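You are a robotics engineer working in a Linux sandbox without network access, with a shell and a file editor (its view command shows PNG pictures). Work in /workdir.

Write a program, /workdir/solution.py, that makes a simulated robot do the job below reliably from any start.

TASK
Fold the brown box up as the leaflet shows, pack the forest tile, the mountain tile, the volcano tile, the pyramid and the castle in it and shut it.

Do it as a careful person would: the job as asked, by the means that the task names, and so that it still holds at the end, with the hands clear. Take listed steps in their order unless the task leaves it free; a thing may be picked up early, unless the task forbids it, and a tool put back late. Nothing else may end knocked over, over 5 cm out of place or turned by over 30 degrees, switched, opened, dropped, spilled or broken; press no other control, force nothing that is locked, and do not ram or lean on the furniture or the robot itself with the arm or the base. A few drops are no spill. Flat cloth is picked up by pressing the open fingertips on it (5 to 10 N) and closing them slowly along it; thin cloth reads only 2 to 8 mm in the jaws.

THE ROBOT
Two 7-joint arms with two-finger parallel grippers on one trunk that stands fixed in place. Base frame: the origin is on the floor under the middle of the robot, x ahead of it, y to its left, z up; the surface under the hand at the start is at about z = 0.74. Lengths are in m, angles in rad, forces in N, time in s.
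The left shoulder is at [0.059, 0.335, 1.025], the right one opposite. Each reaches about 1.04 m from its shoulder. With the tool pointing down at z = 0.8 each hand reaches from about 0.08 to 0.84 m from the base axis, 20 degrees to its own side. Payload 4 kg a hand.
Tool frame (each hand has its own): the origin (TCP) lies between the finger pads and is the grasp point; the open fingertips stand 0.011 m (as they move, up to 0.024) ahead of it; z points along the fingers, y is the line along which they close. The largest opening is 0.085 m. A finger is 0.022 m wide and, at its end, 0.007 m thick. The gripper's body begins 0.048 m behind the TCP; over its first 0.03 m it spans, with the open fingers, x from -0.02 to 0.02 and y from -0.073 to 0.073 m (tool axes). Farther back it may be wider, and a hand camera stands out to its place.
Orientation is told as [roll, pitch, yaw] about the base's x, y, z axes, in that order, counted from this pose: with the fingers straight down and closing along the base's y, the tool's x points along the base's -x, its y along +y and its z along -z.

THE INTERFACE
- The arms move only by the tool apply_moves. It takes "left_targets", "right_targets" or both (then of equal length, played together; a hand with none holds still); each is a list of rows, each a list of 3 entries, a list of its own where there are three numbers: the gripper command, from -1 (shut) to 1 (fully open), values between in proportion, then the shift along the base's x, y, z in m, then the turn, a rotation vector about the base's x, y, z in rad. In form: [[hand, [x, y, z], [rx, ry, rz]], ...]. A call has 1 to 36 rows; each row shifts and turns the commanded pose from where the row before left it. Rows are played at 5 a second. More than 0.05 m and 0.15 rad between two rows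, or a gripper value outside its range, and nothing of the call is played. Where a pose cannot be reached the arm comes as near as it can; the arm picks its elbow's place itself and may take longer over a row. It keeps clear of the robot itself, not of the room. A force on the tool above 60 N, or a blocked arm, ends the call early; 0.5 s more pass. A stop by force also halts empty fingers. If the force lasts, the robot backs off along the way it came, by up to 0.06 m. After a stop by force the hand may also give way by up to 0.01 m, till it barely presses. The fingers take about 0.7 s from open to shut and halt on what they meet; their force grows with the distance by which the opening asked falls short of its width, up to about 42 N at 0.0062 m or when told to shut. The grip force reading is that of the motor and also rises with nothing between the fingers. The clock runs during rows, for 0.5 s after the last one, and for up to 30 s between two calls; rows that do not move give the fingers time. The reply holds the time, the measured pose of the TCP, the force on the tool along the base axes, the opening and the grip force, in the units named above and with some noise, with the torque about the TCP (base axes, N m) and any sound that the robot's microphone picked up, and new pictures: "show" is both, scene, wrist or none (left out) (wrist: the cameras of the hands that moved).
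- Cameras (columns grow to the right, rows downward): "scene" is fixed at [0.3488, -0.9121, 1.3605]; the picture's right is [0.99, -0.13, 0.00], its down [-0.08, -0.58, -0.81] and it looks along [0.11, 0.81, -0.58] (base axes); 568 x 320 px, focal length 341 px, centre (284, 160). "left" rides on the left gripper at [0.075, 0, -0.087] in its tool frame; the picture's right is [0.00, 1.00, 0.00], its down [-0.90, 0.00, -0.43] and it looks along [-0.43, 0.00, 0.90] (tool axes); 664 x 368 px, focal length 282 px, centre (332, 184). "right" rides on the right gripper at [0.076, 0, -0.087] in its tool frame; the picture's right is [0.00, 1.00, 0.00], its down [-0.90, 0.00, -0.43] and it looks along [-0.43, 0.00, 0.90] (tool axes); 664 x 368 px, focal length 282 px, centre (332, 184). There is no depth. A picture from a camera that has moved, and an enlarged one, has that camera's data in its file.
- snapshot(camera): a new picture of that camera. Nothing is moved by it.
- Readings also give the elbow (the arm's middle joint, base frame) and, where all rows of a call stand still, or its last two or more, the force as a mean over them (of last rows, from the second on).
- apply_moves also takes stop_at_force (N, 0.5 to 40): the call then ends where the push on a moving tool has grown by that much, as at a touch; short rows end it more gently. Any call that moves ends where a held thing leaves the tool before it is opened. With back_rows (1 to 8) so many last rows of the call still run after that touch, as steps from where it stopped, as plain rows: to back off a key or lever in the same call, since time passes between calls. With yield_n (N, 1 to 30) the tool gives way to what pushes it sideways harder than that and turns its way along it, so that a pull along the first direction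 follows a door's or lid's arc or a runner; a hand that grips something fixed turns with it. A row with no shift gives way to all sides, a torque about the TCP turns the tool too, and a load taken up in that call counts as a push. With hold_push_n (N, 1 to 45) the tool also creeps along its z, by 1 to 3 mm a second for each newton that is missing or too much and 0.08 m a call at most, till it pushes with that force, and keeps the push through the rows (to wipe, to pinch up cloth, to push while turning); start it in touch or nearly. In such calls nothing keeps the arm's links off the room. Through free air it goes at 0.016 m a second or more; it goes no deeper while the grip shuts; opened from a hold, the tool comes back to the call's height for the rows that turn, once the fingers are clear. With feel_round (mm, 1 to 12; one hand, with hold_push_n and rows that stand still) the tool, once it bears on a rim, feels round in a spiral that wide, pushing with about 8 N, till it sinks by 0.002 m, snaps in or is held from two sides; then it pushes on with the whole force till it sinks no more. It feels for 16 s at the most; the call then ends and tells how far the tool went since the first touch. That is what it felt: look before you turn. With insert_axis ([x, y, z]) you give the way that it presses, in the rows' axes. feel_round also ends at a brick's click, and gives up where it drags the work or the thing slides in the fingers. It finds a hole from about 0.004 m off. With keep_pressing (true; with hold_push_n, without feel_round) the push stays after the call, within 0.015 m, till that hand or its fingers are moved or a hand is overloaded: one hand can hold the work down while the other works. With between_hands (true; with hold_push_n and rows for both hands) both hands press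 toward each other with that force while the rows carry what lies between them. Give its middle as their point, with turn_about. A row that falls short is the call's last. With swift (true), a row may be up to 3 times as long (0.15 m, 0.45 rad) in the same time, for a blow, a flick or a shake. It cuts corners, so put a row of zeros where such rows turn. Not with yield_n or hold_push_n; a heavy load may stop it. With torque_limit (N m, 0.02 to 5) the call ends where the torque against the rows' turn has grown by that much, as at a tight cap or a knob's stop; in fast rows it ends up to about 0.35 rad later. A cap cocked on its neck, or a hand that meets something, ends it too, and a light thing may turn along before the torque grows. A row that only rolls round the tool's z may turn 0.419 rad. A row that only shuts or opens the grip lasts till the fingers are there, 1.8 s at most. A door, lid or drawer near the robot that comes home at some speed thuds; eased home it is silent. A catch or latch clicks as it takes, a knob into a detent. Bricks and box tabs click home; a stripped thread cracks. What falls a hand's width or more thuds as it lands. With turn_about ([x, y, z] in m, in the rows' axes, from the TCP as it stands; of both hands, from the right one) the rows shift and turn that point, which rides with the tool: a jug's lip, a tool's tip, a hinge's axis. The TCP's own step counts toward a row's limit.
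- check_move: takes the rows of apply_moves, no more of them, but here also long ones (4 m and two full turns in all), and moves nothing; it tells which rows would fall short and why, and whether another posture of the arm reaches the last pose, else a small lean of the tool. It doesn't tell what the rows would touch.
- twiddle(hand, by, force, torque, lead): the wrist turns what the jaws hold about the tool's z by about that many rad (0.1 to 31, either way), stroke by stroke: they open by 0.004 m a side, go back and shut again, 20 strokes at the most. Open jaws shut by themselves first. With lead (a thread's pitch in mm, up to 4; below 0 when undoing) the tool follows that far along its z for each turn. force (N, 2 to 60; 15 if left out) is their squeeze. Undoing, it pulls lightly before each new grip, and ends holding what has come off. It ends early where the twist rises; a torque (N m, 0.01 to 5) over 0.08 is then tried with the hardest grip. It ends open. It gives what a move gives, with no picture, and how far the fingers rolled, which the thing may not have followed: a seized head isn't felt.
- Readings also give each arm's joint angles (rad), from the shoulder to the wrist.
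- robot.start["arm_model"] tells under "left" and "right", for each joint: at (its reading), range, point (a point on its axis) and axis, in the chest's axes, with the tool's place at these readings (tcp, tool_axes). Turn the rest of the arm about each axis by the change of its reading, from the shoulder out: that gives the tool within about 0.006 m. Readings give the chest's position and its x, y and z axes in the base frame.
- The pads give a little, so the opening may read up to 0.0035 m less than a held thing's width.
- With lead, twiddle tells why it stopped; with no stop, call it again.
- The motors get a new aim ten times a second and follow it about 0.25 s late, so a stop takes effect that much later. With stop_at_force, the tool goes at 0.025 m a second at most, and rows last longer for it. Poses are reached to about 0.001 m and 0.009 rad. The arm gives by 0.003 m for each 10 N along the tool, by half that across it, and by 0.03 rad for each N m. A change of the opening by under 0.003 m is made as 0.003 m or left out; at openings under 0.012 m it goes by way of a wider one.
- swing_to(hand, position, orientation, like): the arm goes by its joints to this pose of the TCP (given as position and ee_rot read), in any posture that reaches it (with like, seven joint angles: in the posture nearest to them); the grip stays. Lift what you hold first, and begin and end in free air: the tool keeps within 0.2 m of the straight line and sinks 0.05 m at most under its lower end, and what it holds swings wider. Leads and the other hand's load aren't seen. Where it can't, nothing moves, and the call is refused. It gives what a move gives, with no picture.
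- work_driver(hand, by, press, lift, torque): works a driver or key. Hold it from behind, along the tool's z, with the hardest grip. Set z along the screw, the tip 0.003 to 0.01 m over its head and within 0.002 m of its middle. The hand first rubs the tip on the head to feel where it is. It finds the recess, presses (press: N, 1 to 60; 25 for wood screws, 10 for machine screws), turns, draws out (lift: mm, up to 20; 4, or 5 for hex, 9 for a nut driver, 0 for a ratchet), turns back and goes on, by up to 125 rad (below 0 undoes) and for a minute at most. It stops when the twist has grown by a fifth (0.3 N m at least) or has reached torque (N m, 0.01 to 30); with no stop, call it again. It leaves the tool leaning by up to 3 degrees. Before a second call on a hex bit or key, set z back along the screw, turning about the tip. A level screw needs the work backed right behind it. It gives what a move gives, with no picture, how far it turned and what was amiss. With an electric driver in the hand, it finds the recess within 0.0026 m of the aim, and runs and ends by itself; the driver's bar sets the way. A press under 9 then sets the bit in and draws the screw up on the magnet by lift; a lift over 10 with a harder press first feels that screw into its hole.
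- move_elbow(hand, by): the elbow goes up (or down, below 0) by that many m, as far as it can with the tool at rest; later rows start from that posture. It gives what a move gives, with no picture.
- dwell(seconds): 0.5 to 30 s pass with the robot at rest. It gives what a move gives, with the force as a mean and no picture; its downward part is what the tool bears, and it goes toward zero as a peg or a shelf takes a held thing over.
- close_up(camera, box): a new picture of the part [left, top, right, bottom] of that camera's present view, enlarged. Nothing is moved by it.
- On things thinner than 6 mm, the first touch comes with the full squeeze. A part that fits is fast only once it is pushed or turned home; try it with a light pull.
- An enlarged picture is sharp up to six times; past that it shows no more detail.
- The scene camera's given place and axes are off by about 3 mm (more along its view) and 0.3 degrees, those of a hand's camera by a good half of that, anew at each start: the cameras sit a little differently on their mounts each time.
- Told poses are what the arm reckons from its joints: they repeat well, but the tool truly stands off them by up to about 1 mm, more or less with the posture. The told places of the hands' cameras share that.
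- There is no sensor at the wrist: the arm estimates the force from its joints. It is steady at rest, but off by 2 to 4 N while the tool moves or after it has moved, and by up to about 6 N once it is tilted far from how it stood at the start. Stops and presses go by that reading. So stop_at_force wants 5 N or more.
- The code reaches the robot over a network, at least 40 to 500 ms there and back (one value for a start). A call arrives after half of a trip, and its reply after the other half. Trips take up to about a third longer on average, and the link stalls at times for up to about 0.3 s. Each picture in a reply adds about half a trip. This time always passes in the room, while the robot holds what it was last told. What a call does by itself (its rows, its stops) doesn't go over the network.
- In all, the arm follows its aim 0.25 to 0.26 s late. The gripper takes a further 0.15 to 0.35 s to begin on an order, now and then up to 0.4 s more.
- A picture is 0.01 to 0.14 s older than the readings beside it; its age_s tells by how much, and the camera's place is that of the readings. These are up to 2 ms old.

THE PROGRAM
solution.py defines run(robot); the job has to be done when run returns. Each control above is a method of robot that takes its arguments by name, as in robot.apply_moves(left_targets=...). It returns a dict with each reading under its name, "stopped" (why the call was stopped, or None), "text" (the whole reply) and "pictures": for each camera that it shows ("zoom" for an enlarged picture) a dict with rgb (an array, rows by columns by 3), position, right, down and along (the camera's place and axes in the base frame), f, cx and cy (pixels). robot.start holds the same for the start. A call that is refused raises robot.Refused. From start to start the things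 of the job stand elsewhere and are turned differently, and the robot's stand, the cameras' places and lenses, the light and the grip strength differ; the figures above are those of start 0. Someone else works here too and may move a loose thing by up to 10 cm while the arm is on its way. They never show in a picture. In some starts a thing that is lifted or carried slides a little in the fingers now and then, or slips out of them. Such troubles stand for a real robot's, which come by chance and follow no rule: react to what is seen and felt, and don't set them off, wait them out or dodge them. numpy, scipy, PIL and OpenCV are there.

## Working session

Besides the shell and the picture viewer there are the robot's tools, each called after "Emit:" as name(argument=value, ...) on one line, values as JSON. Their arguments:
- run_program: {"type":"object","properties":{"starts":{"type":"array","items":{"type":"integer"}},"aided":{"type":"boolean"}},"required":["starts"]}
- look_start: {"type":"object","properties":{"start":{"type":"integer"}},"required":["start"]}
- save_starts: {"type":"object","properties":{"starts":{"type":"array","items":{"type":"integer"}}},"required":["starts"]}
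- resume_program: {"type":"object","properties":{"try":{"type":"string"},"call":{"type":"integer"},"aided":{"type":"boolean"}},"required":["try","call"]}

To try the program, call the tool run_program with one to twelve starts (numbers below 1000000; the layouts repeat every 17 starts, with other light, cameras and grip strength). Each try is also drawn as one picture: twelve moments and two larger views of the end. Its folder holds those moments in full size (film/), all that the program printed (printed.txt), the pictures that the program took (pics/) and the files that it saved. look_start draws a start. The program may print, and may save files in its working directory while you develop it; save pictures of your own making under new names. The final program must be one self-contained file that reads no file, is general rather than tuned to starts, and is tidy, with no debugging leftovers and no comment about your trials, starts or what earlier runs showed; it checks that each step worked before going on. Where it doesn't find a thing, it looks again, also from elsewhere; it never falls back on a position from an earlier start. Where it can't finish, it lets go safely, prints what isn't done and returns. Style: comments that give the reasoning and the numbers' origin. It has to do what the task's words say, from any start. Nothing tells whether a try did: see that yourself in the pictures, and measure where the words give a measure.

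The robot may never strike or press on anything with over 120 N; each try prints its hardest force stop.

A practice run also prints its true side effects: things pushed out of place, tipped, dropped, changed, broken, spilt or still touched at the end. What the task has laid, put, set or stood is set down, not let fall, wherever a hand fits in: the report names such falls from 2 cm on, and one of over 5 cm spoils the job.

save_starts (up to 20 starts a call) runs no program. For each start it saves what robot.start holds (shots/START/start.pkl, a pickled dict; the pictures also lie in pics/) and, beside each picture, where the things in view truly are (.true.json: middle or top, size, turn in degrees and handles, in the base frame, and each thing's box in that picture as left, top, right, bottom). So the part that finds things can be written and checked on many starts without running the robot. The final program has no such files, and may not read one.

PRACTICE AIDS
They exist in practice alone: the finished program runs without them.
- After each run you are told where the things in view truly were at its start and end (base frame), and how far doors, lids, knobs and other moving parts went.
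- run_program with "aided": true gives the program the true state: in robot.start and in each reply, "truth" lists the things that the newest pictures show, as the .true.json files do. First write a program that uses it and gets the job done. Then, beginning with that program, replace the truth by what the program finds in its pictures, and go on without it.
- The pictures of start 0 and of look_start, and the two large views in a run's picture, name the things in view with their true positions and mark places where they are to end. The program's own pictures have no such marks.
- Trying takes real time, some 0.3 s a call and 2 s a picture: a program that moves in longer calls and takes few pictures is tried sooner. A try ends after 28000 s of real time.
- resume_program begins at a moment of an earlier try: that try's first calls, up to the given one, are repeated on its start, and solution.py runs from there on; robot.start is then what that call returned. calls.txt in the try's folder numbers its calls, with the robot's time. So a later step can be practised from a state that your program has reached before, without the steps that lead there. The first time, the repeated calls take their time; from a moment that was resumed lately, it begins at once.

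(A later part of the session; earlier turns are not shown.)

```bash
cd /workdir && cat src/b_see.py
```

```text
# ---------------------------------------------------------------------------------------------
# The box as a model, and fitting it to the hand cameras' pictures

CARD = 3.0
SIDE = {1: "far", -1: "near"}
END = {1: "front", -1: "back"}


def panel_table():
    """name: (parent, a point of the hinge, the way out from it, convex outlines when flat).

    Measured on enlarged pictures of the flat blank.
    """
    def strip(u0, v0, u1, v1):
        return [(u0, v0), (u1, v1), (-u1, v1), (-u0, v0)]

    def mirrored(k, *outline):
        return [(k * u, v) for u, v in outline]

    tabs = [mirrored(k, (37, 185), (70.5, 185), (70.5, 188.3), (37, 188.3)) for k in SIDE]
    panels = {
        "floor": (None, None, None, [strip(96.5, -81.5, 96.5, 82)]),
        "front wall": ("floor", (0, 82), (0, 1), [strip(98.2, 82, 98.2, 131.5)]),
        "wall top": ("front wall", (0, 131.5), (0, 1), [strip(94.3, 131.5, 94.3, 138)]),
        "inner wall": ("wall top", (0, 138), (0, 1), [strip(94, 138, 91, 185.3)] + tabs),
        "back wall": ("floor", (0, -81.5), (0, -1), [strip(96.5, -81.5, 96.5, -130)]),
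        "lid": ("back wall", (0, -130), (0, -1), [strip(92.5, -130, 92.5, -283)]),
        "flap": ("lid", (0, -283), (0, -1), [strip(85, -283, 74, -324.5)])}
    for k, side in SIDE.items():
        panels[f"{side} side"] = ("floor", (k * 96.5, 0), (k, 0), [mirrored(
            k, (96.5, -79), (145.5, -79), (145.5, 79), (96.5, 79))])
        panels[f"{side} front ear"] = (f"{side} side", (0, 78.5), (0, 1), [mirrored(
            k, (99.8, 78.5), (143.5, 78.5), (143.5, 118), (133.6, 138.4), (99.8, 138.4))])
        panels[f"{side} back ear"] = (f"{side} side", (0, -78.5), (0, -1), [mirrored(
            k, (99.2, -78.5), (143, -78.5), (143, -115), (132.8, -134.5), (99.2, -134.5))])
        panels[f"{side} wing"] = ("lid", (k * 92, 0), (k, 0), [mirrored(
            k, (92.5, -137.2), (99.2, -138.4), (106.4, -143.2), (114.7, -151.6), (122, -163),
            (131.8, -181.3), (131.8, -261.7), (92.5, -275.8))])
    return panels


PANELS = panel_table()
HINGES = list(PANELS)[1:]


class Box(Frame):
    """The box's place on the table and the angle of each hinge (0 is flat, 90 folded in)."""

    def __init__(self, x, y, yaw, angles=None):
        super().__init__(x, y, yaw)
        self.angles = {**dict.fromkeys(HINGES, 0.0), **(angles or {})}

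    def placed(self, x, y, yaw):
        return Box(x, y, yaw, self.angles)

    def folded(self, angles):
        return Box(self.x, self.y, self.yaw, {**self.angles, **angles})

    def slabs(self):
        """The corners of every convex piece of card, in the base frame."""
        placing, slabs = {}, []
        for name, (parent, hinge, out, outlines) in PANELS.items():
            R, t = self.R, self.world([0, 0, 0])
            if parent:
                R0, t0 = placing[parent]
                at = np.array([*hinge, CARD / 2])
                R = R0 @ turn([out[1] * self.angles[name], -out[0] * self.angles[name], 0])
                t = t0 + R0 @ at - R @ at
            placing[name] = R, t
            slabs += [np.array([(*p, z) for z in (0, CARD) for p in outline]) @ R.T + t
                      for outline in outlines]
        return slabs


def sample(image, pixels, outside=0.0):
    """Bilinear values of an image at an array of (column, row)."""
    at = np.asarray(pixels, np.float32).reshape(-1, pixels.shape[-2], 2)
    values = cv2.remap(image, at, None, cv2.INTER_LINEAR, borderValue=outside)
    return values.reshape(pixels.shape[:-1] + image.shape[2:])


def filled(shape, point_sets):
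    """Mask of the convex hulls of some sets of pixels."""
    mask = np.zeros(shape, np.uint8)
    for points in point_sets:
        corners = np.round(np.clip(points, -2e4, 2e4) * 8).astype(np.int32)
        cv2.fillConvexPoly(mask, cv2.convexHull(corners), 1, shift=3)
    return mask


def arm_balls(rig, hand, whole):
    """(x, y, z, radius) of balls that cover a hand's fingers, or its whole arm up to the elbow."""
    q = rig.pose(hand)
    end, half = finger_length(q.opening), q.opening / 2
    balls = [(x, k * y, z, r) for k in SIDE for y, z, r, xs in (
        (half + 3, end - 4, 8, (-6, 6)), (half + 3, end - 14, 9, (-6, 6)),
        (half + 5, end - 26, 12, (-5, 5)), (half + 13, end - 42, 19, (0,)),
        (half * 0.7 + 22, end - 62, 25, (0,))) for x in xs]
    if whole:
        balls += [(0, 0, z, 52) for z in range(-85, -330, -40)]
        balls += [(x, y, -100, 36) for x in (45, 76) for y in (-40, 0, 40)]
    balls = np.array(balls, float)
    balls[:, :3] = q.p + balls[:, :3] @ q.R.T
    if whole:
        forearm = np.linspace(q.wrist, np.array(rig.reply[hand + "_elbow"]) * 1000, 8)
        balls = np.vstack([balls, np.c_[forearm, np.full(8, 60)]])
    return balls


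class View:
    """One picture of a hand camera.

    `brown` is log(red / blue): shadows leave it alone, and whatever the colour cast the table
    reads -0.1 to 0.15 and the card 0.47 more. `mount` is how far the camera truly sits off its
    told place, as a shift and a turn in its own axes.
    """

    def __init__(self, picture, hand, mount, balls):
        self.hand, self.mount = hand, mount
        self.rgb = picture["rgb"].astype(np.float32) + 4
        self.shape = self.rgb.shape[:2]
        self.place = np.array(picture["position"]) * 1000
        self.axes = np.array([picture[key] for key in ("right", "down", "along")])
        self.f, self.centre = picture["f"], np.array([picture["cx"], picture["cy"]]) - 0.5
        self.brown = np.log(self.rgb[..., 0] / self.rgb[..., 2])
        self.clear = self._not_behind(balls)
        light = cv2.blur(self.rgb[..., 1], (3, 3))
        # 1 on card, -1 on the table, 0 where the robot or darkness hides which it is.
        self.card = (np.clip((cv2.blur(self.brown, (3, 3)) - 0.27) / 0.15, -1, 1)
                     * self.clear * np.clip((light - 25) / 20, 0, 1))

    def _not_behind(self, balls):
        rows, columns = np.mgrid[1.5:self.shape[0]:4, 1.5:self.shape[1]:4]
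        rays = self.rays(np.dstack([columns, rows]))
        centres = balls[:, :3] - self.place
        along = np.maximum(rays @ centres.T, 0)
        clear = np.all(np.sum(centres ** 2, 1) - along ** 2 > balls[:, 3] ** 2, -1)
        return cv2.resize(clear.astype(np.float32), self.shape[::-1])

    def rays(self, pixels):
        d = np.concatenate([(pixels - self.centre) / self.f, np.ones_like(pixels[..., :1])], -1)
        return d / np.linalg.norm(d, axis=-1, keepdims=True) @ turn(self.mount[3:]).T @ self.axes

    def depth(self, points):
        return (points - self.place) @ self.axes[2]

    def project(self, points, mount=None):
        mount = self.mount if mount is None else mount
        c = ((points - self.place) @ self.axes.T - mount[:3]) @ turn(mount[3:])
        return c[..., :2] / np.maximum(c[..., 2:], 1) * self.f + self.centre

    def covered(self, slabs):
        return filled(self.shape, [self.project(s) for s in slabs if self.depth(s).min() > 15])

    def outline(self, slabs):
        """Points where the card should stand out against the table, 5 pixels apart.

        Each is given as two corners, its share of the way between them, and its outward normal.
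        """
        found, first = [], 0
        for slab in slabs:
            pixels = self.project(slab)
            if self.depth(slab).min() > 15:
                hull = cv2.convexHull(pixels.astype(np.float32), returnPoints=False)[:, 0]
                for a, b in zip(hull, np.roll(hull, -1)):
                    d = pixels[b] - pixels[a]
                    length = np.linalg.norm(d)
                    for t in np.arange(3, min(length, 3000) - 2.5, 5) / max(length, 1):
                        found.append((first + a, first + b, t, d[1] / length, -d[0] / length))
            first += len(slab)
        found = np.array(found).reshape(-1, 5)
        ends, share, normals = found[:, :2].astype(int), found[:, 2:3], found[:, 3:]
        if len(found):
            at = between(self.project(np.vstack(slabs)), ends, share)
            across = at[:, None] + normals[:, None] * np.array([-4, 1.5, 3, 5])[:, None]
            covered = self.covered(slabs).astype(np.float32)
            keep = ((sample(self.clear, across).min(1) > 0.9)
                    & (sample(covered, across[:, 2:]).max(1) < 0.1))
            ends, share, normals = ends[keep], share[keep], normals[keep]
        return ends, share, normals

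    def edges(self, at, normals, reach):
        """How far along each normal card turns into table; nan where it doesn't within reach."""
        steps = np.arange(-reach - 4, reach + 5)
        line = at[:, None] + normals[:, None] * steps[:, None]
        along = normals[:, None, ::-1] * [1, -1]
        brown = np.mean([sample(self.brown, line + along * k) for k in (-1.5, 0, 1.5)], 0)
        card = sample(self.card, line)

        def beside(values, offsets):
            return np.mean([values[:, 4 + k:len(steps) - 4 + k] for k in offsets], 0)

        inner, outer = beside(brown, (-3, -2)), beside(brown, (2, 3))
        real = (beside(card, (-3, -2)) > 0.3) & (beside(card, (2, 3, 4)) < -0.5)
        sharp = beside(brown, (-3, -2, -1)) - beside(brown, (1, 2, 3))
        best = np.argmax(np.where(real, sharp * (1 - 0.3 * abs(steps[4:-4]) / reach), -1), 1)
        pick = np.arange(len(at)), best
        share = (beside(brown, (-1, 0, 1)) - outer)[pick] / np.maximum((inner - outer)[pick], 0.1)
        return np.where(real[pick], steps[4:-4][best] + 3 * (np.clip(share, 0, 1) - 0.5), np.nan)


def between(pixels, ends, share):
    return pixels[ends[:, 0]] * (1 - share) + pixels[ends[:, 1]] * share


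def fit_box(views, box, loose, mounts=None):
    """Move the model until its outline lies on the card's edges in all views.

    `loose` tells by how many degrees a hinge may be off; the others are trusted to 1.5. Given
    `mounts`, those are fitted too. Returns the box and the share of its outline that was found,
    which is 0 where the views leave its place open.
    """
    prior = np.r_[box.x, box.y, box.yaw, [box.angles[h] for h in HINGES], np.zeros(12)]
    # The mounts' spread is the stated one; 0.001 keeps them where they are.
    spread = np.r_[30, 30, 10, [loose.get(h, 1.5) for h in HINGES],
                   np.tile([2, 2, 3, 0.2, 0.2, 0.2], 2) if mounts else np.full(12, 0.001)]
    first = {hand: 3 + len(HINGES) + 6 * k for k, hand in enumerate(HANDS)}

    def model(values):
        return Box(*values[:3], dict(zip(HINGES, values[3:])))

    def pixels(values):
        corners = np.vstack(model(values).slabs())
        return [view.project(corners, view.mount + values[first[view.hand]:][:6]) for view in views]

    values = prior.copy()
    count = len(values) if mounts else first["left"]
    for reach in (16, 12, 8, 5, 3, 3):
        now = pixels(values)
        nudged = [pixels(values + 0.05 * unit) for unit in np.eye(len(values))[:count]]
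        slabs, slopes, misses = model(values).slabs(), [], []
        for i, view in enumerate(views):
            ends, share, normals = view.outline(slabs)
            if len(ends):
                at = between(now[i], ends, share)
                misses.append(view.edges(at, normals, reach))
                slopes.append(np.transpose([np.sum((between(p[i], ends, share) - at) * normals, 1)
                                            for p in nudged]) / 0.05)
        if not misses:
            return box, 0.0
        miss, slope = np.concatenate(misses), np.vstack(slopes)
        seen = ~np.isnan(miss)
        miss, slope, change = miss[seen], slope[seen], np.zeros(count)
        for _ in range(6):
            # Neighbouring points err alike, so each counts as good to 1.5 pixels only.
            weight = 1 / (1 + ((miss - slope @ change) / (reach / 4)) ** 2) ** 2 / 1.5 ** 2
            normal = slope.T * weight @ slope + np.diag(spread[:count] ** -2.0)
            pull = slope.T * weight @ miss + ((prior - values) / spread ** 2)[:count]
            change = np.linalg.solve(normal, pull)
        values[:count] += change
    doubt = np.sqrt(np.diag(np.linalg.inv(normal)))
    found = np.sum(abs(miss - slope @ change) < 1.5) / len(seen) * (doubt[:2].max() < 2)
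    if mounts and found > 0.6:
        for hand in HANDS:
            mounts[hand] += values[first[hand]:][:6]
    return model(values), found


def scan_hinges(views, box, choices):
    """The choice of hinge angles whose picture covers most card and least table."""
    def score(angles):
        slabs = box.folded(angles).slabs()
        return sum(np.sum(view.covered(slabs) * view.card) for view in views)
    return box.folded(max(choices, key=score))


def search_box(views, box, span, turns):
    """The best place for the box within `span` of where it is thought to be, to about 4 mm."""
    cell, half = 4, 100
    steps = np.arange(-half - span // cell, half + span // cell + 1) * cell
    ground = np.dstack([*np.meshgrid(box.x + steps, box.y + steps), np.full((len(steps),) * 2, TABLE)])
    maps = [sample(view.card, view.project(ground)) for view in views]
    best = (-np.inf, box)
    for yaw in box.yaw + np.asarray(turns):
        slabs, score = box.placed(box.x, box.y, yaw).slabs(), 0
        for view, ground_map in zip(views, maps):
            # What the card hides of the table from this camera, against a rim of bare table.
            eye = view.place - UP * TABLE
            hidden = [eye[:2] + (s[:, :2] - eye[:2]) * eye[2] / np.maximum(view.place[2] - s[:, 2:], 20)
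                      for s in slabs]
            mask = filled((2 * half + 1,) * 2, [(h - [box.x, box.y]) / cell + half for h in hidden])
            pattern = 3.0 * mask - 2.0 * cv2.dilate(mask, np.ones((9, 9)))
            score = score + cv2.matchTemplate(ground_map, pattern.astype(np.float32), cv2.TM_CCORR)
        row, column = np.unravel_index(np.argmax(score), score.shape)
        if score[row, column] > best[0]:
            best = score[row, column], box.placed(*ground[row + half, column + half, :2], wrap(yaw))
    return best[1]
```

```bash
cd /workdir && cat src/c_room.py
```

```text
# ---------------------------------------------------------------------------------------------
# Finding the blank, and a place on the table where there is room to fold it

GOOD_FIT = 0.6      # share of the outline; the rest may lie against the board or the floor


class Room:
    """A map of the bare table: how far each place lies from the nearest thing or edge."""
    CELL = 5
    CORNER = np.array([100, -900])

    def __init__(self, views, box):
        x, y = np.meshgrid(np.arange(100, 1100, self.CELL), np.arange(-900, 600, self.CELL))
        ground = np.dstack([x, y, np.full(x.shape, TABLE)])
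        bare = np.any([sample(self._bare(view, box), view.project(ground)) > 0.5 for view in views], 0)
        # Grey floor can pass for table here and there, so the near edge is taken as a line.
        rows = np.flatnonzero(bare.any(1) & (y[:, 0] < 0))
        slope, edge = siegelslopes(x[rows, bare[rows].argmax(1)], y[rows, 0])
        top = (x >= edge + slope * y).astype(np.uint8)
        blank = filled(x.shape, [self._cells(slab) for slab in box.slabs()])
        free = cv2.morphologyEx(bare.astype(np.uint8) | blank, cv2.MORPH_CLOSE, np.ones((5, 5)))
        self.to_things = self._distance(free | (1 - top))
        self.to_anything = self._distance(free & top)

    @staticmethod
    def _bare(view, box):
        """The smooth grey patches next to the card; shadows are too soft to break them up."""
        light = np.log(cv2.GaussianBlur(view.rgb[..., 1], (0, 0), 1.5))
        smooth = (np.hypot(*np.gradient(light)) < 0.025) & (view.card < -0.5)
        count, labels = cv2.connectedComponents(cv2.erode(smooth.astype(np.uint8), np.ones((3, 3))))
        rim = (cv2.dilate(view.covered(box.slabs()), np.ones((25, 25))) > 0) & (labels > 0)
        shares = np.bincount(labels[rim], minlength=count)
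        if not shares.any():
            return np.zeros(view.shape, np.float32)
        # The leaflet is brighter and warmer than the table, the robot's stand darker.
        table = labels == np.argmax(np.bincount(labels.ravel()) * (shares > 0))
        keep = [k for k in np.flatnonzero(shares > 60)
                if abs(np.median(light[rim & (labels == k)]) - np.median(light[rim & table])) < 0.25
                and abs(view.brown[labels == k].mean() - view.brown[table].mean()) < 0.04]
        return cv2.dilate(np.isin(labels, keep).astype(np.float32), np.ones((5, 5)))

    def _cells(self, points):
        return (points[..., :2] - self.CORNER) / self.CELL

    def _distance(self, free):
        inside, outside = (cv2.distanceTransform(m, cv2.DIST_L2, 5) for m in (free, 1 - free))
        return (inside - outside) * self.CELL

    def best_place(self, box, area, poses):
        """The place where an area around the box is free and the hands reach all their poses.

        `area` is an outline in the box frame; poses(box) lists (hand, pose) at the ends of reach.
        """
        rim = np.vstack([np.linspace(a, b, 12) for a, b in zip(area, area[1:] + area[:1])])
        rim = np.vstack([rim, rim[::3] * 0.7, rim[::3] * 0.35])
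        x, y = np.meshgrid(np.arange(350, 700, 5.0), np.arange(-400, 50, 5.0))
        shifts = np.c_[x.ravel(), y.ravel(), np.zeros(x.size)]
        best = (-np.inf,)
        for yaw in range(-15, 16, 3):
            here = box.placed(0, 0, yaw)
            points = shifts[:, None] + here.world(np.c_[rim, np.zeros(len(rim))])
            room = sample(self.to_anything, self._cells(points), -100).min(1)
            reach = np.min([reach_margin(hand, shifts + q.wrist) for hand, q in poses(here)], 0)
            # The scarcer of the two counts most; where both are ample, stay square and near.
            score = (np.minimum(np.minimum(room + 10, reach), 25)
                     + 0.2 * (np.minimum(room, 25) + np.minimum(reach, 45)) - 0.15 * abs(yaw)
                     - 0.005 * np.hypot(x - box.x, y - box.y).ravel())
            k = np.argmax(score)
            if score[k] > best[0]:
                best = score[k], box.placed(*shifts[k, :2], yaw), room[k], reach[k]
        if best[2] < -20 or best[3] < -5:
            raise Trouble("there is no room for the box within reach")
        return best[1]

    def path(self, box, goal):
        """Small steps from one place to another that brush the things around as little as can be."""
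        start = np.array([box.x, box.y, box.yaw])
        change = np.array([goal.x - box.x, goal.y - box.y, wrap(goal.yaw - box.yaw)])
        corners = box.local(np.vstack(box.slabs()))

        def steps(shift, turned, back):
            via = start + change * [shift, shift, turned] + [0, -back, 0]
            return [box.placed(*place) for a, b in ((start, via), (via, start + change))
                    for place in np.linspace(a, b, 2 + int(np.max(abs(b - a) / [10, 10, 2])))[1:]]

        def brush(path):
            points = np.array([step.world(corners) for step in path])
            return max(5 - sample(self.to_things, self._cells(points), 100).min(1)[2:].min(initial=5), 0)

        paths = [steps(*way) for way in itertools.product((0.5, 1, 0), (0.5, 0, 1), (0, 30))]
        return min(paths, key=lambda path: brush(path) + 0.03 * len(path))


class Job:
    """The rig, what is known of the box and the room, and the ways to look at and hold the box."""

    def __init__(self, robot):
        self.rig = Rig(robot)
        self.mounts = {hand: np.zeros(6) for hand in HANDS}
        self.box = self.room = None
        self.packed = {}

    def view(self, hand):
        balls = np.vstack([arm_balls(self.rig, h, whole=h != hand) for h in HANDS])
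        picture = self.rig.robot.snapshot(camera=hand)["pictures"][hand]
        return View(picture, hand, self.mounts[hand], balls)

    def views_from(self, poses):
        self.rig.travel({hand: self.rig.over(hand, q, q.tip[2] - TABLE) for hand, q in poses.items()},
                        rest=1)
        return [self.view(hand) for hand in poses]

    def look(self, poses, loose=None, choices=({},)):
        """Find the box anew from these poses, or from higher up. Returns how far it had moved.

        `choices` are guesses at hinges that may stand anywhere; `loose` is as in fit_box.
        """
        for rise in (0, 70, 140):
            views = self.views_from({hand: q.moved(rise * UP) for hand, q in poses.items()})
            here = scan_hinges(views, self.box, choices)
            # Someone may have moved it by 10 cm, too far for the fit alone.
            there = scan_hinges(views, search_box(views, here, 140, range(-40, 41, 5)), choices)
            (near, found), (far, found_far) = (fit_box(views, b, loose or {}) for b in (here, there))
            box, found = (far, found_far) if found_far > found + 0.05 else (near, found)
            if found > GOOD_FIT:
                moved = np.hypot(box.x - self.box.x, box.y - self.box.y)
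                moved += 150 * abs(sin(box.yaw - self.box.yaw))
                self.box = box
                return moved
        raise Trouble("the box is not to be seen")

    def lift(self, hand, height=110):
        """Straight up, slowly at first: the arm is still bent if it has been pressing."""
        q = self.rig.aim[hand]
        if q.tip[2] - TABLE < height:
            clear = min(max(self.rig.pose(hand).tip[2] - TABLE + 12, 15), height)
            self.rig.move({hand: q.at_height(clear)}, step=10, rest=0)
            self.rig.travel({hand: q.at_height(height)})

    def hold(self, hand, spot, force, watch):
        """Bear on the card at spot(box), while the other hand sees from watch(box) that it is there."""
        rig = self.rig
        for _ in range(4):
            rig.travel({hand: rig.over(hand, spot(self.box).at_height(75), 100)})
            if self.look(watch(self.box)) > 10:
                continue
            if not rig.move({hand: spot(self.box).moved(10 * UP)}, step=20, rest=0, stop_at_force=12):
                rig.press({hand: spot(self.box)}, force)
                if self.look(watch(self.box)) < 7:
                    return
            self.lift(hand)
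        raise Trouble("the box could not be held")


def floor_spot(box):
    """The left hand on the front of the floor, leaning out of the right hand's way."""
    return box.pose([0, 58, CARD], 90, (0, 35), 0, (0, 11))


def over_blank(box):
    return {"left": floor_spot(box).at_height(130), "right": box.pose([0, -205, 130], -270, (0, -10))}


def from_front(box):
    return {"left": box.pose([0, 110, 150], 270)}


def find_blank(job):
    """Find the blank, map the table and measure how the hand cameras sit on their mounts.

    A camera that sits off its place sees the blank shifted one way from one side and the other way
    from the other, so each hand looks from both sides, and from high and low.
    """
    table = Frame(0, 0, 0)
    for shift in ([0, 0, 0], [40, -80, 20], [-40, 60, 20]):
        def high(left, left_yaw, right, right_yaw):
            return {"left": table.pose(np.add(left, shift), left_yaw, opening=85),
                    "right": table.pose(np.add(right, shift), right_yaw, opening=85)}

        views = job.views_from(high([450, 110, 320], 0, [480, -240, 320], -90))
        views += job.views_from(high([470, 100, 320], 90, [590, -380, 320], -180))
        views += job.views_from(high([470, 60, 320], 270, [490, -380, 320], -270))
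        box = search_box(views, Box(500, -150, 0), 340, range(-180, 180, 6))
        box, found = fit_box(views, box, {})
        if found < GOOD_FIT - 0.2:
            continue
        views += job.views_from(from_front(box))
        views += job.views_from(over_blank(box))
        # Each arm stands a millimetre or so off its reckoning, so each is fitted by itself.
        fits = [fit_box([v for v in views if v.hand == hand], box, dict.fromkeys(HINGES, 0.3), job.mounts)
                for hand in HANDS]
        if min(found for _, found in fits) > GOOD_FIT:
            box = fits[1][0]
            job.box, job.room = box, Room(views, box)
            return
    raise Trouble("the blank was not found")


def drag_spots(box, lean):
    """A fingertip on each end of the blank: nearer its middle, they slip when they turn it."""
    return {"left": box.pose([0, 160, CARD], 90, (0, 12), 0, (0, 11)),
            "right": box.pose([0, -305, CARD], -270, (lean, 0), 0, (7 * np.sign(lean), 0))}


def make_room(job):
    """Drag the blank to where the hands get all round it."""
    area = [(-158, -280), (-100, -345), (100, -345), (165, -280), (175, 140), (100, 212),
            (-100, 212), (-158, 140)]
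    goal = job.room.best_place(job.box, area, folding_poses)
    rig = job.rig

    def off(box):
        return max(np.linalg.norm(box.world(p) - goal.world(p)) for p in ([0, 180, 0], [0, -300, 0]))

    for _ in range(6):
        if off(job.box) < 10:
            return
        if job.look(over_blank(job.box)) > 10:
            continue
        # Near its shoulder the right hand has to lean away from it.
        lean = np.interp(job.box.world([0, -305, 0])[0], [300, 420], [15, 0])
        spots = drag_spots(job.box, lean)
        rig.travel({hand: q.at_height(70) for hand, q in spots.items()})
        rig.press(spots, 9)
        # The pads grip the card (0.6) better than the card the table (0.4), but bend the arms
        # back by 4 mm in doing so.
        path = [drag_spots(step, lean) for step in job.room.path(job.box, goal)]
        ways = {}
        for hand in HANDS:
            way = [step[hand].moved(rig.aim[hand].p - spots[hand].p) for step in path]
            ahead = way[-1].p - rig.aim[hand].p
            ways[hand] = way + [way[-1].moved(4 * ahead / max(np.linalg.norm(ahead), 4))]
        rig.move(ways)
        job.box = goal
        job.look(over_blank(goal))
    if off(job.box) > 25:
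        raise Trouble("the blank could not be moved to a free place")
```

```bash
cd /workdir && cat src/d_fold.py src/e_tiles.py src/dbg.py mk.py m.sh
```

```text
# ---------------------------------------------------------------------------------------------
# Folding

class Flap:
    """A flat panel with a free edge, as the right or left hand's pad works on it.

    The hand leans 5 degrees outward, so that only the outer finger reaches the table.
    """

    def __init__(self, box, hand, hinge, out, length, yaw, opening):
        self.box, self.hand, self.length, self.yaw, self.opening = box, hand, length, yaw, opening
        self.hinge, self.way = np.array(hinge, float), np.array(out, float)
        self.out = box.R @ [*out, 0]

    def pad(self, r, z):
        """The pad's lower edge r outward of the hinge and z above the table."""
        return self.box.pose([*(self.hinge + self.way * r), z], self.yaw, 5 * self.way,
                             self.opening, self.way * self.opening / 2)

    def behind(self, angle):
        """The pad's edge on the outer face of the panel at this angle, 10 mm from its end."""
        r, half = self.length - 10, CARD / 2
        return self.pad(r * cos(angle) + half * sin(angle), half + r * sin(angle) - half * cos(angle))

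    def hook(self, rig, top=60, push=15, stiffness=5.5, floor=5):
        """Pry the panel off the table: no finger gets under it.

        The pad pushes on the cut edge with `push`, along the card, and takes it round by friction
        against the crease's `stiffness` (1.6 N m per m of crease). The edge is found by touch,
        with the fingertip bearing on the table with `floor`.
        """
        hand, out, length = self.hand, self.out, self.length
        rig.travel({hand: rig.over(hand, self.pad(length + 10, 12), 90)}, rest=1)
        give, free = rig.give(hand), rig.force(hand)
        want, z = out * (push + 1) + UP * floor, 0 if floor else 3
        rig.move({hand: [rig.loaded(self.pad(length + r, z), out * force + UP * floor, give)
                         for r, force in ((10, 0), (2, 3), (0, push + 1))]}, step=4)
        for _ in range(4):
            excess = rig.force(hand) - free - want
            excess = out * (excess @ out) + UP * excess[2] * bool(floor)
            if np.abs(excess).max() < 3:
                break
            rig.move({hand: rig.aim[hand].moved(0.85 * give @ excess)}, step=4)
        self.hinge += self.way * np.clip((rig.pose(hand).p - self.pad(length, 0).p) @ out + 1, -3, 3)
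        slack = rig.aim[hand].p - rig.loaded(self.pad(length, z), want, give).p
        arc = []
        for a in np.linspace(0, top, 11):
            force = (push * (out * cos(a) + UP * sin(a))
                     + stiffness * np.interp(a, [0, 20, 60], [0, 1, 0.7]) * (out * sin(a) - UP * cos(a)))
            q = rig.loaded(self.pad(length * cos(a), z + length * sin(a)), force, give)
            arc.append(q.moved(slack * np.interp(a, [0, 40], [1, 0])))
        rig.move({hand: arc}, step=6)
        rig.travel({hand: [self.pad((length + 4) * cos(top), (length + 4) * sin(top)),
                           self.pad(length + 12, length * sin(top))]}, step=15)

    def sweep(self, rig, angle, seconds):
        """Get behind the pried-up panel, bend it to `angle` and hold it there: creases creep."""
        hand, length = self.hand, self.length
        rig.travel({hand: rig.over(hand, self.pad(length + 8, 4), 0)}, step=20)
        way = [self.pad(length * cos(a), max(3, length * sin(a) - 12)) for a in range(20, 61, 10)]
        rig.move({hand: way + [self.behind(a) for a in np.linspace(70, angle, 9)]}, step=8)
        rig.bend(hand, self.behind(angle))
        if seconds:
            rig.dwell(seconds)
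        rig.travel({hand: [self.behind(a) for a in np.linspace(angle, 70, 5)]
                    + [self.pad(length - 5, length - 10), self.pad(length - 5, 90)]}, step=20)


def crease(job, name, flap, watch, rest, angle, seconds, push=15):
    """Bend a panel until it stands within `rest` by itself; flap(box) tells how it is worked."""
    for _ in range(5):
        work = flap(job.box)
        if job.box.angles[name] < 15:
            work.hook(job.rig, push=push)
        work.sweep(job.rig, angle, seconds)
        job.look(watch(job.box), {name: 15}, [{name: a} for a in range(0, 111, 5)])
        now = job.box.angles[name]
        if now >= rest[0]:
            return
        if now > 15:
            # It keeps about half of what is added to the bend.
            angle = min(angle + 2 * (rest[1] - now), angle + 8, 176)
    raise Trouble(f"the {name} does not stay up")


def side_flap(box, k):
    return Flap(box, "right", (k * 96.5, -22), (k, 0), 49, -270, 85)


def from_behind(box):
    return {"right": box.pose([0, -110, 150], -270)}


def fold_sides(job):
    """Both sides must stand at 85 or more, or the inner wall will land on their ears."""
    job.hold("left", floor_spot, 35, from_behind)
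    for k, side in SIDE.items():
        crease(job, f"{side} side", lambda box: side_flap(box, k), from_behind, (85.5, 88), 151, 20)
        for end in END.values():
            job.box.angles[f"{side} {end} ear"] = -9   # levered outward by the deep bend
        job.look(from_behind(job.box), {f"{side} {end} ear": 8 for end in END.values()})


def ear_grip(box, hand, k, j, angle, opening=0, z=25):
    """A hand astride the ear of side k and end j, 40 mm from its hinge."""
    yaw = 180 - 90 * k if hand == "left" else 90 * k - 180
    if (hand, k, j) == ("right", 1, 1):
        yaw = -270
    return box.pose([k * (96.5 - 40 * sin(angle)), j * (78.5 + 40 * cos(angle)), z],
                    yaw + k * j * angle, opening=opening)


def fold_ear(job, hand, k, j, watch):
    """Pinch an ear and turn it in; a push would lean its side wall outward again."""
    rig, name = job.rig, f"{SIDE[k]} {END[j]} ear"
    for _ in range(3):
        def grip(*args):
            return ear_grip(job.box, hand, k, j, *args)

        rig.travel({hand: rig.over(hand, grip(-8, 44, 65), 90)})
        if not rig.move({hand: grip(-8, 44)}, step=20, rest=0, stop_at_force=10):
            rig.move({hand: grip(0)}, rest=3)
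            if 0.8 < rig.width(hand) < 6:
                rig.move({hand: [grip(a) for a in np.linspace(0, 148, 21)]})
                rig.dwell(4)
                rig.move({hand: [grip(a) for a in np.linspace(148, 86, 10)]}, rest=0)
                rig.move({hand: grip(86, 30)}, rest=3)
                job.lift(hand, 90)
                job.box.angles[name] = 86
                return
            rig.move({hand: grip(0, 44)}, rest=3)
        job.lift(hand)
        job.look(watch(job.box), {name: 10})
    raise Trouble(f"the {name} could not be gripped")


def aside_spot(box):
    return box.pose([-42, 20, CARD], 90, (-12, 30), 0, (-7, 11))


def back_spot(box):
    return box.pose([0, -55, CARD], -180, (0, -25), 0, (0, -7))


def fold_ears(job):
    """The right hand does three ears; for the last it holds, and the left does it."""
    for k in SIDE:
        fold_ear(job, "right", k, -1, from_behind)
    job.rig.travel(from_behind(job.box))
    job.lift("left")
    job.hold("left", aside_spot, 30, from_behind)
    fold_ear(job, "right", 1, 1, from_behind)
    job.rig.travel({"right": job.rig.over("right", from_behind(job.box)["right"], 100)})
    job.lift("left")
    job.look(from_front(job.box))
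    job.hold("right", back_spot, 35, from_front)
    fold_ear(job, "left", -1, 1, from_front)


def wall_grip(box, opening=0):
    """The left hand astride the front wall and the inner wall, low down."""
    return box.pose([0, 78.8, 14], 180, opening=opening)


def wall_top_spot(box):
    return box.pose([-80, 75, 55], -270, (-12, -25))


def roll_front(job):
    """Raise the front wall and roll the inner wall over it, in one stroke of a finger."""
    def finger(v, z, lean, opening, behind=7):
        return job.box.pose([0, v, z], 180, (0, lean), opening, (0, -opening / 2 - behind))

    # The back of the finger gets under the curled-up edge and takes it over the top. The hand
    # is shut while it is low, where the second finger would meet the tile board.
    rig = job.rig
    rig.travel({"left": rig.over("left", finger(198, 45, 0, 0), 45)}, rest=2)
    rig.travel({"left": finger(196, 4, 0, 0)}, step=20)
    rig.move({"left": [finger(*q) for q in (
        (183, 4, 0, 0), (171, 32, 4, 0), (160, 46, 6, 0), (148, 57, 8, 14), (135, 69, 10, 24),
        (120, 78, 12, 34), (100, 85, 14, 42), (82, 86, 15, 50), (68, 84, 15, 50), (55, 79, 15, 50),
        (43, 70, 15, 50), (34, 58, 15, 50))]}, step=6)
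    # Then its pad swings the inner wall down about its hinge (v 75.5, z 51), while the other
    # finger backs the front wall.
    way = []
    for c in range(0, 81, 10):
        v, z = 75.5 - 38 * cos(c) - 1.5 * sin(c), 51 - 38 * sin(c) + 1.5 * cos(c)
        lean = np.interp(c, [15, 60], [15, 0])
        way.append(finger(v, z, lean, (84 - v) / cos(lean), 0))
    rig.move({"left": way}, step=3)
    rig.move({"left": wall_grip(job.box)}, rest=4)


def click_tabs(job):
    """Press on the wall's top while the pinch comes and goes, until the tabs click into the slots.

    A tight pinch brings the tabs over the slots but keeps the inner wall from sliding down.
    """
    rig, box = job.rig, job.box
    job.lift("right", 90)
    rig.travel({"right": [box.pose([-70, 10, 90], -270, (-8, -25)), wall_top_spot(box).at_height(80)]})
    rig.move({"left": wall_grip(box, 13)}, rest=4)
    rig.press({"right": wall_top_spot(box)}, 27)
    for opening in (0, 13) * 3:
        rig.move({"left": wall_grip(box, opening)}, rest=4)
        if "click" in rig.reply["text"]:
            break
    job.lift("right", 80)
    rig.travel({"right": [box.pose([-70, 10, 100], -270, (-8, -25)), from_behind(box)["right"]]})


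def fold_front(job):
    latched = {"front wall": 89, "wall top": 85, "inner wall": 95}
    # Prying about the wall's top curls the far end up; the wide plate would slip off the pad.
    Flap(job.box, "left", (0, 135), (0, 1), 50.3, 180, 55).hook(job.rig, 62, push=17, stiffness=6)
    roll_front(job)
    click_tabs(job)
    job.rig.move({"left": wall_grip(job.box, 85)}, rest=4)
    job.lift("left")
    job.box = job.box.folded(latched)
    job.look(from_behind(job.box))


def folding_poses(box):
    """The poses of the first half of the job that are nearest to and farthest from the shoulders."""
    return [("left", floor_spot(box)), ("left", wall_grip(box)), ("right", wall_top_spot(box)),
            ("left", ear_grip(box, "left", -1, 1, 148)), ("right", ear_grip(box, "right", 1, 1, 0)),
            ("right", ear_grip(box, "right", -1, -1, 0)), ("right", back_spot(box)),
            ("right", side_flap(box, -1).pad(60, 0)), ("right", side_flap(box, 1).pad(60, 0)),
            ("right", drag_spots(box, 0)["right"])]
# ---------------------------------------------------------------------------------------------
# The tiles: hexagons, 47 mm across the flats, on a base 11 mm thick

# log(red / green) and log(blue / green) of each tile's rim
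TILES = {"forest tile": (-0.55, -0.5), "mountain tile": (0, 0), "volcano tile": (0.95, -0.05),
         "pyramid": (0.15, -1.0), "castle": (-0.4, 0.45)}
WOOD_AND_CARD = (0.22, -0.33)
FLATS = 47


def hexagons(view, middle, span, height):
    """{name: (strength, Frame)} of the best hexagon of each tile's colour around a point.

    The picture is laid out on the plane of the tiles' tops, `height` above the table. A Frame's
    yaw is the normal of two flats.
    """
    cell = 1.5
    steps = np.arange(-span, span, cell)
    x, y = np.meshgrid(middle[0] + steps, middle[1] + steps)
    pixels = view.project(np.dstack([x, y, np.full(x.shape, TABLE + height)]))
    colour = cv2.GaussianBlur(np.log(sample(view.rgb, pixels) + 1), (0, 0), 0.8)
    clear = cv2.erode(sample(view.clear, pixels), np.ones((5, 5)))
    down, right = np.gradient(colour, axis=(0, 1))

    def shifted(image, offset):
        move = np.float32([[1, 0, -offset[0] / cell], [0, 1, -offset[1] / cell]])
        return cv2.warpAffine(image, move, image.shape[::-1])

    # A hexagon is as strong as its weaker sides, which rules out corners and straight edges.
    sides = {}
    for a in range(0, 180, 5):
        normal, along = np.array([cos(a), sin(a)]), np.array([-sin(a), cos(a)])
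        across, lengthwise = (np.linalg.norm(right * d[0] + down * d[1], axis=-1) for d in (normal, along))
        edge = (np.clip(across - lengthwise, 0, 0.2) * clear).astype(np.float32)
        edge = np.mean([shifted(edge, along * s) for s in range(-10, 11, 4)], 0)
        sides[a] = [np.log(shifted(edge, normal * k * FLATS / 2) + 0.003) for k in SIDE]
    strength = np.exp([np.mean(sides[a] + sides[a + 60] + sides[a + 120], 0) for a in range(0, 60, 5)])

    tint = colour[..., [0, 2]] - colour[..., 1:2]
    nearest = np.argmin([np.sum((tint - t) ** 2, -1) for t in (*TILES.values(), WOOD_AND_CARD)], 0)
    radius = np.hypot(*np.mgrid[-16:17, -16:17]) * cell
    ring = ((radius > 19) & (radius < 23)).astype(np.float32)
    shares = [cv2.filter2D((nearest == k) * clear, -1, ring / ring.sum()) for k in range(len(TILES))]
    found = {}
    for k, name in enumerate(TILES):
        # The volcano's cone and the castle's walls are grey too, so colour outvotes grey.
        others = np.max(shares[:k] + shares[k + 1:], 0)
        own = (shares[k] > 0.7) & (others < 0.15) if name == "mountain tile" else shares[k] > 0.3
        yaw, row, column = np.unravel_index(np.argmax(strength * own), strength.shape)
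        found[name] = (strength * own)[yaw, row, column], Frame(x[row, column], y[row, column], 5 * yaw)
    return found
# ---- development only
import pickle, traceback, os
np.set_printoptions(precision=1, suppress=True, linewidth=200)
SHORT = {h: "".join(w[0] for w in h.split()) if " " in h else h for h in HINGES}
SHORT.update({"far wing": "fW", "near wing": "nW"})
def true_name(h):
    h = h.replace("far ", "left ").replace("near ", "right ").replace(" wing", " lid wing")
    return "brown box " + ("lid flap" if h == "flap" else h)
LOG = open("log.txt", "w")
def log(*a):
    print(*a, file=LOG); LOG.flush()
def say(*a):
    print(*a); log(*a)
class Spy:
    def __init__(self, robot, n=0):
        self.r, self.n, self.start, self.Refused = robot, n, robot.start, robot.Refused
        self.T, self.now, self.t = {}, {}, 0
        self.take(robot.start)
    def take(self, r):
        self.t = r.get("t", self.t)
        for t in r.get("truth") or []:
            self.T[t["name"]] = t
            if "now" in t: self.now[t["name"]] = (t["now"], self.n)
    def __getattr__(self, name):
        def call(**kw):
            r = getattr(self.r, name)(**kw); self.n += 1; self.take(r)
            if name == "apply_moves":
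                ex = [l for l in r["text"].split("\n") if l.strip() and not l.startswith(("t:", "left_", "right_", "chest", "truth", "left joints", "right joints", "stops so"))]
                if ex: log("   #%d" % self.n, " / ".join(ex)[:230])
            return r
        return call
_view, _look, _move = Job.view, Job.look, Rig.move
REC = []
def view(self, hand):
    v = _view(self, hand); v.n = self.rig.robot.n
    REC.append(dict(n=v.n, hand=hand, reply={k: x for k, x in self.rig.reply.items() if k not in ("pictures", "truth")}, mount=v.mount.copy(),
                    box=self.box and (self.box.x, self.box.y, self.box.yaw, dict(self.box.angles)), T=dict(self.rig.robot.T),
                    picture=dict(rgb=(v.rgb - 4).astype("u1"), position=v.place / 1000, right=v.axes[0], down=v.axes[1], along=v.axes[2], f=v.f, cx=v.centre[0] + .5, cy=v.centre[1] + .5)))
    return v
def angles(job, n0=0):
    s = job.rig.robot; o = []
    for h in HINGES:
        t = s.now.get(true_name(h)); e = job.box.angles[h]
        if abs(e) > 2.5 or (t and abs(t[0]) > 2.5): o.append("%s %.0f/%s" % (SHORT[h], e, "%.0f" % t[0] if t and t[1] > n0 else "?"))
    return " ".join(o)
def look(self, *a, **k):
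    s = self.rig.robot; n0 = s.n
    try: moved = _look(self, *a, **k)
    finally:
        b = s.T.get("brown box"); B = self.box
        e = np.array([B.x - b["centre"][0] * 1000, B.y - b["centre"][1] * 1000, wrap(B.yaw - b["yaw"] + 180)]) if b else ""
        log("  look #%d" % s.n, np.array([B.x, B.y, B.yaw]), "err", e, angles(self, n0))
    return moved
_fit = fit_box
FOUND = []
def fit_box(*a, **k):
    r = _fit(*a, **k); log("      fit %.2f" % r[1]) if r[1] < .8 else 0
    return r
def move(self, ways, *a, **k):
    r = _move(self, ways, *a, **k)
    for h in ways:
        f = self.force(h); e = self.pose(h).p - self.aim[h].p
        if np.abs(f).max() > 7 or np.abs(e).max() > 2.5: log("     #%d %s F%s e%s w%.1f" % (self.robot.n, h[0], f, e, self.width(h)))
    return r
Job.view, Job.look, Rig.move = view, look, move
def dump(job):
    b = job.box; r = job.room
    return dict(n=job.rig.robot.n, model=job.rig.model, mounts={h: m.copy() for h, m in job.mounts.items()}, box=b and (b.x, b.y, b.yaw, dict(b.angles)), room=r and r.__dict__,
                aim={h: (q.p, q.yaw, q.lean, q.opening) for h, q in job.rig.aim.items()}, packed=dict(job.packed))
def run(robot):
    steps = [globals()[n] for n in DEV_STEPS]
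    if DEV_STATE:
        st = pickle.loads(DEV_STATE); robot.start["arm_model"] = st["model"]
        job = Job(Spy(robot, st["n"])); job.mounts = st["mounts"]; job.box = Box(*st["box"]); job.packed = st["packed"]
        job.room = Room.__new__(Room); job.room.__dict__.update(st["room"]); job.rig.aim = {h: Pose(*a) for h, a in st["aim"].items()}
    else:
        job = Job(Spy(robot))
    s = job.rig.robot; states = {}
    try:
        for step in steps:
            states[step.__name__] = dump(job); log("== %s #%d t=%.0f" % (step.__name__, s.n, s.t))
            step(job)
        states["end"] = dump(job); log("== end #%d t=%.0f" % (s.n, s.t)); say("done", angles(job))
    except Exception as e:
        log(traceback.format_exc()); say("FAILED in", step.__name__, "#%d" % s.n, repr(e)[:200])
    pickle.dump(states, open("states.pkl", "wb")); pickle.dump(REC, open("views.pkl", "wb"))
#!/usr/bin/env python3
"""mk.py first last [run]: dev solution with steps first..last; with run, from that run's saved state"""
import sys,glob,pickle,os,py_compile,zlib
STEPS="find_blank make_room fold_sides fold_ears fold_front slide_box crease_lid raise_lid pack_tiles shut_lid".split()
a,b=STEPS.index(sys.argv[1]),STEPS.index(sys.argv[2])
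parts=[p for p in sorted(glob.glob('/workdir/src/[a-f]_*.py'))]
src='\n\n'.join(open(p).read() for p in parts); st='None'
if len(sys.argv)>3:
    r=glob.glob('/workdir/runs/%s*'%sys.argv[3])[0]; S=pickle.load(open(r+'/states.pkl','rb')); s=S.get(STEPS[a]) or S['end']
    st='__import__("zlib").decompress(%r)'%zlib.compress(pickle.dumps(s)); print('resume',os.path.basename(r),s['n'])
src+='\nDEV_STEPS=%r\nDEV_STATE=%s\n'%(STEPS[a:b+1],st)+open('/workdir/src/dbg.py').read()
if os.environ.get('X'): src+='\n'+open('/workdir/dev/'+os.environ['X']).read()
open('/workdir/solution.py','w').write(src); py_compile.compile('/workdir/solution.py',doraise=True); print('ok')
#!/bin/bash
# join source parts into solution.py
out=/workdir/solution.py; : > $out; first=1
for f in "$@"; do [ $first = 1 ] || printf '\n\n' >> $out; cat /workdir/src/$f.py >> $out; first=0; done
python3 -m py_compile $out && echo ok
```

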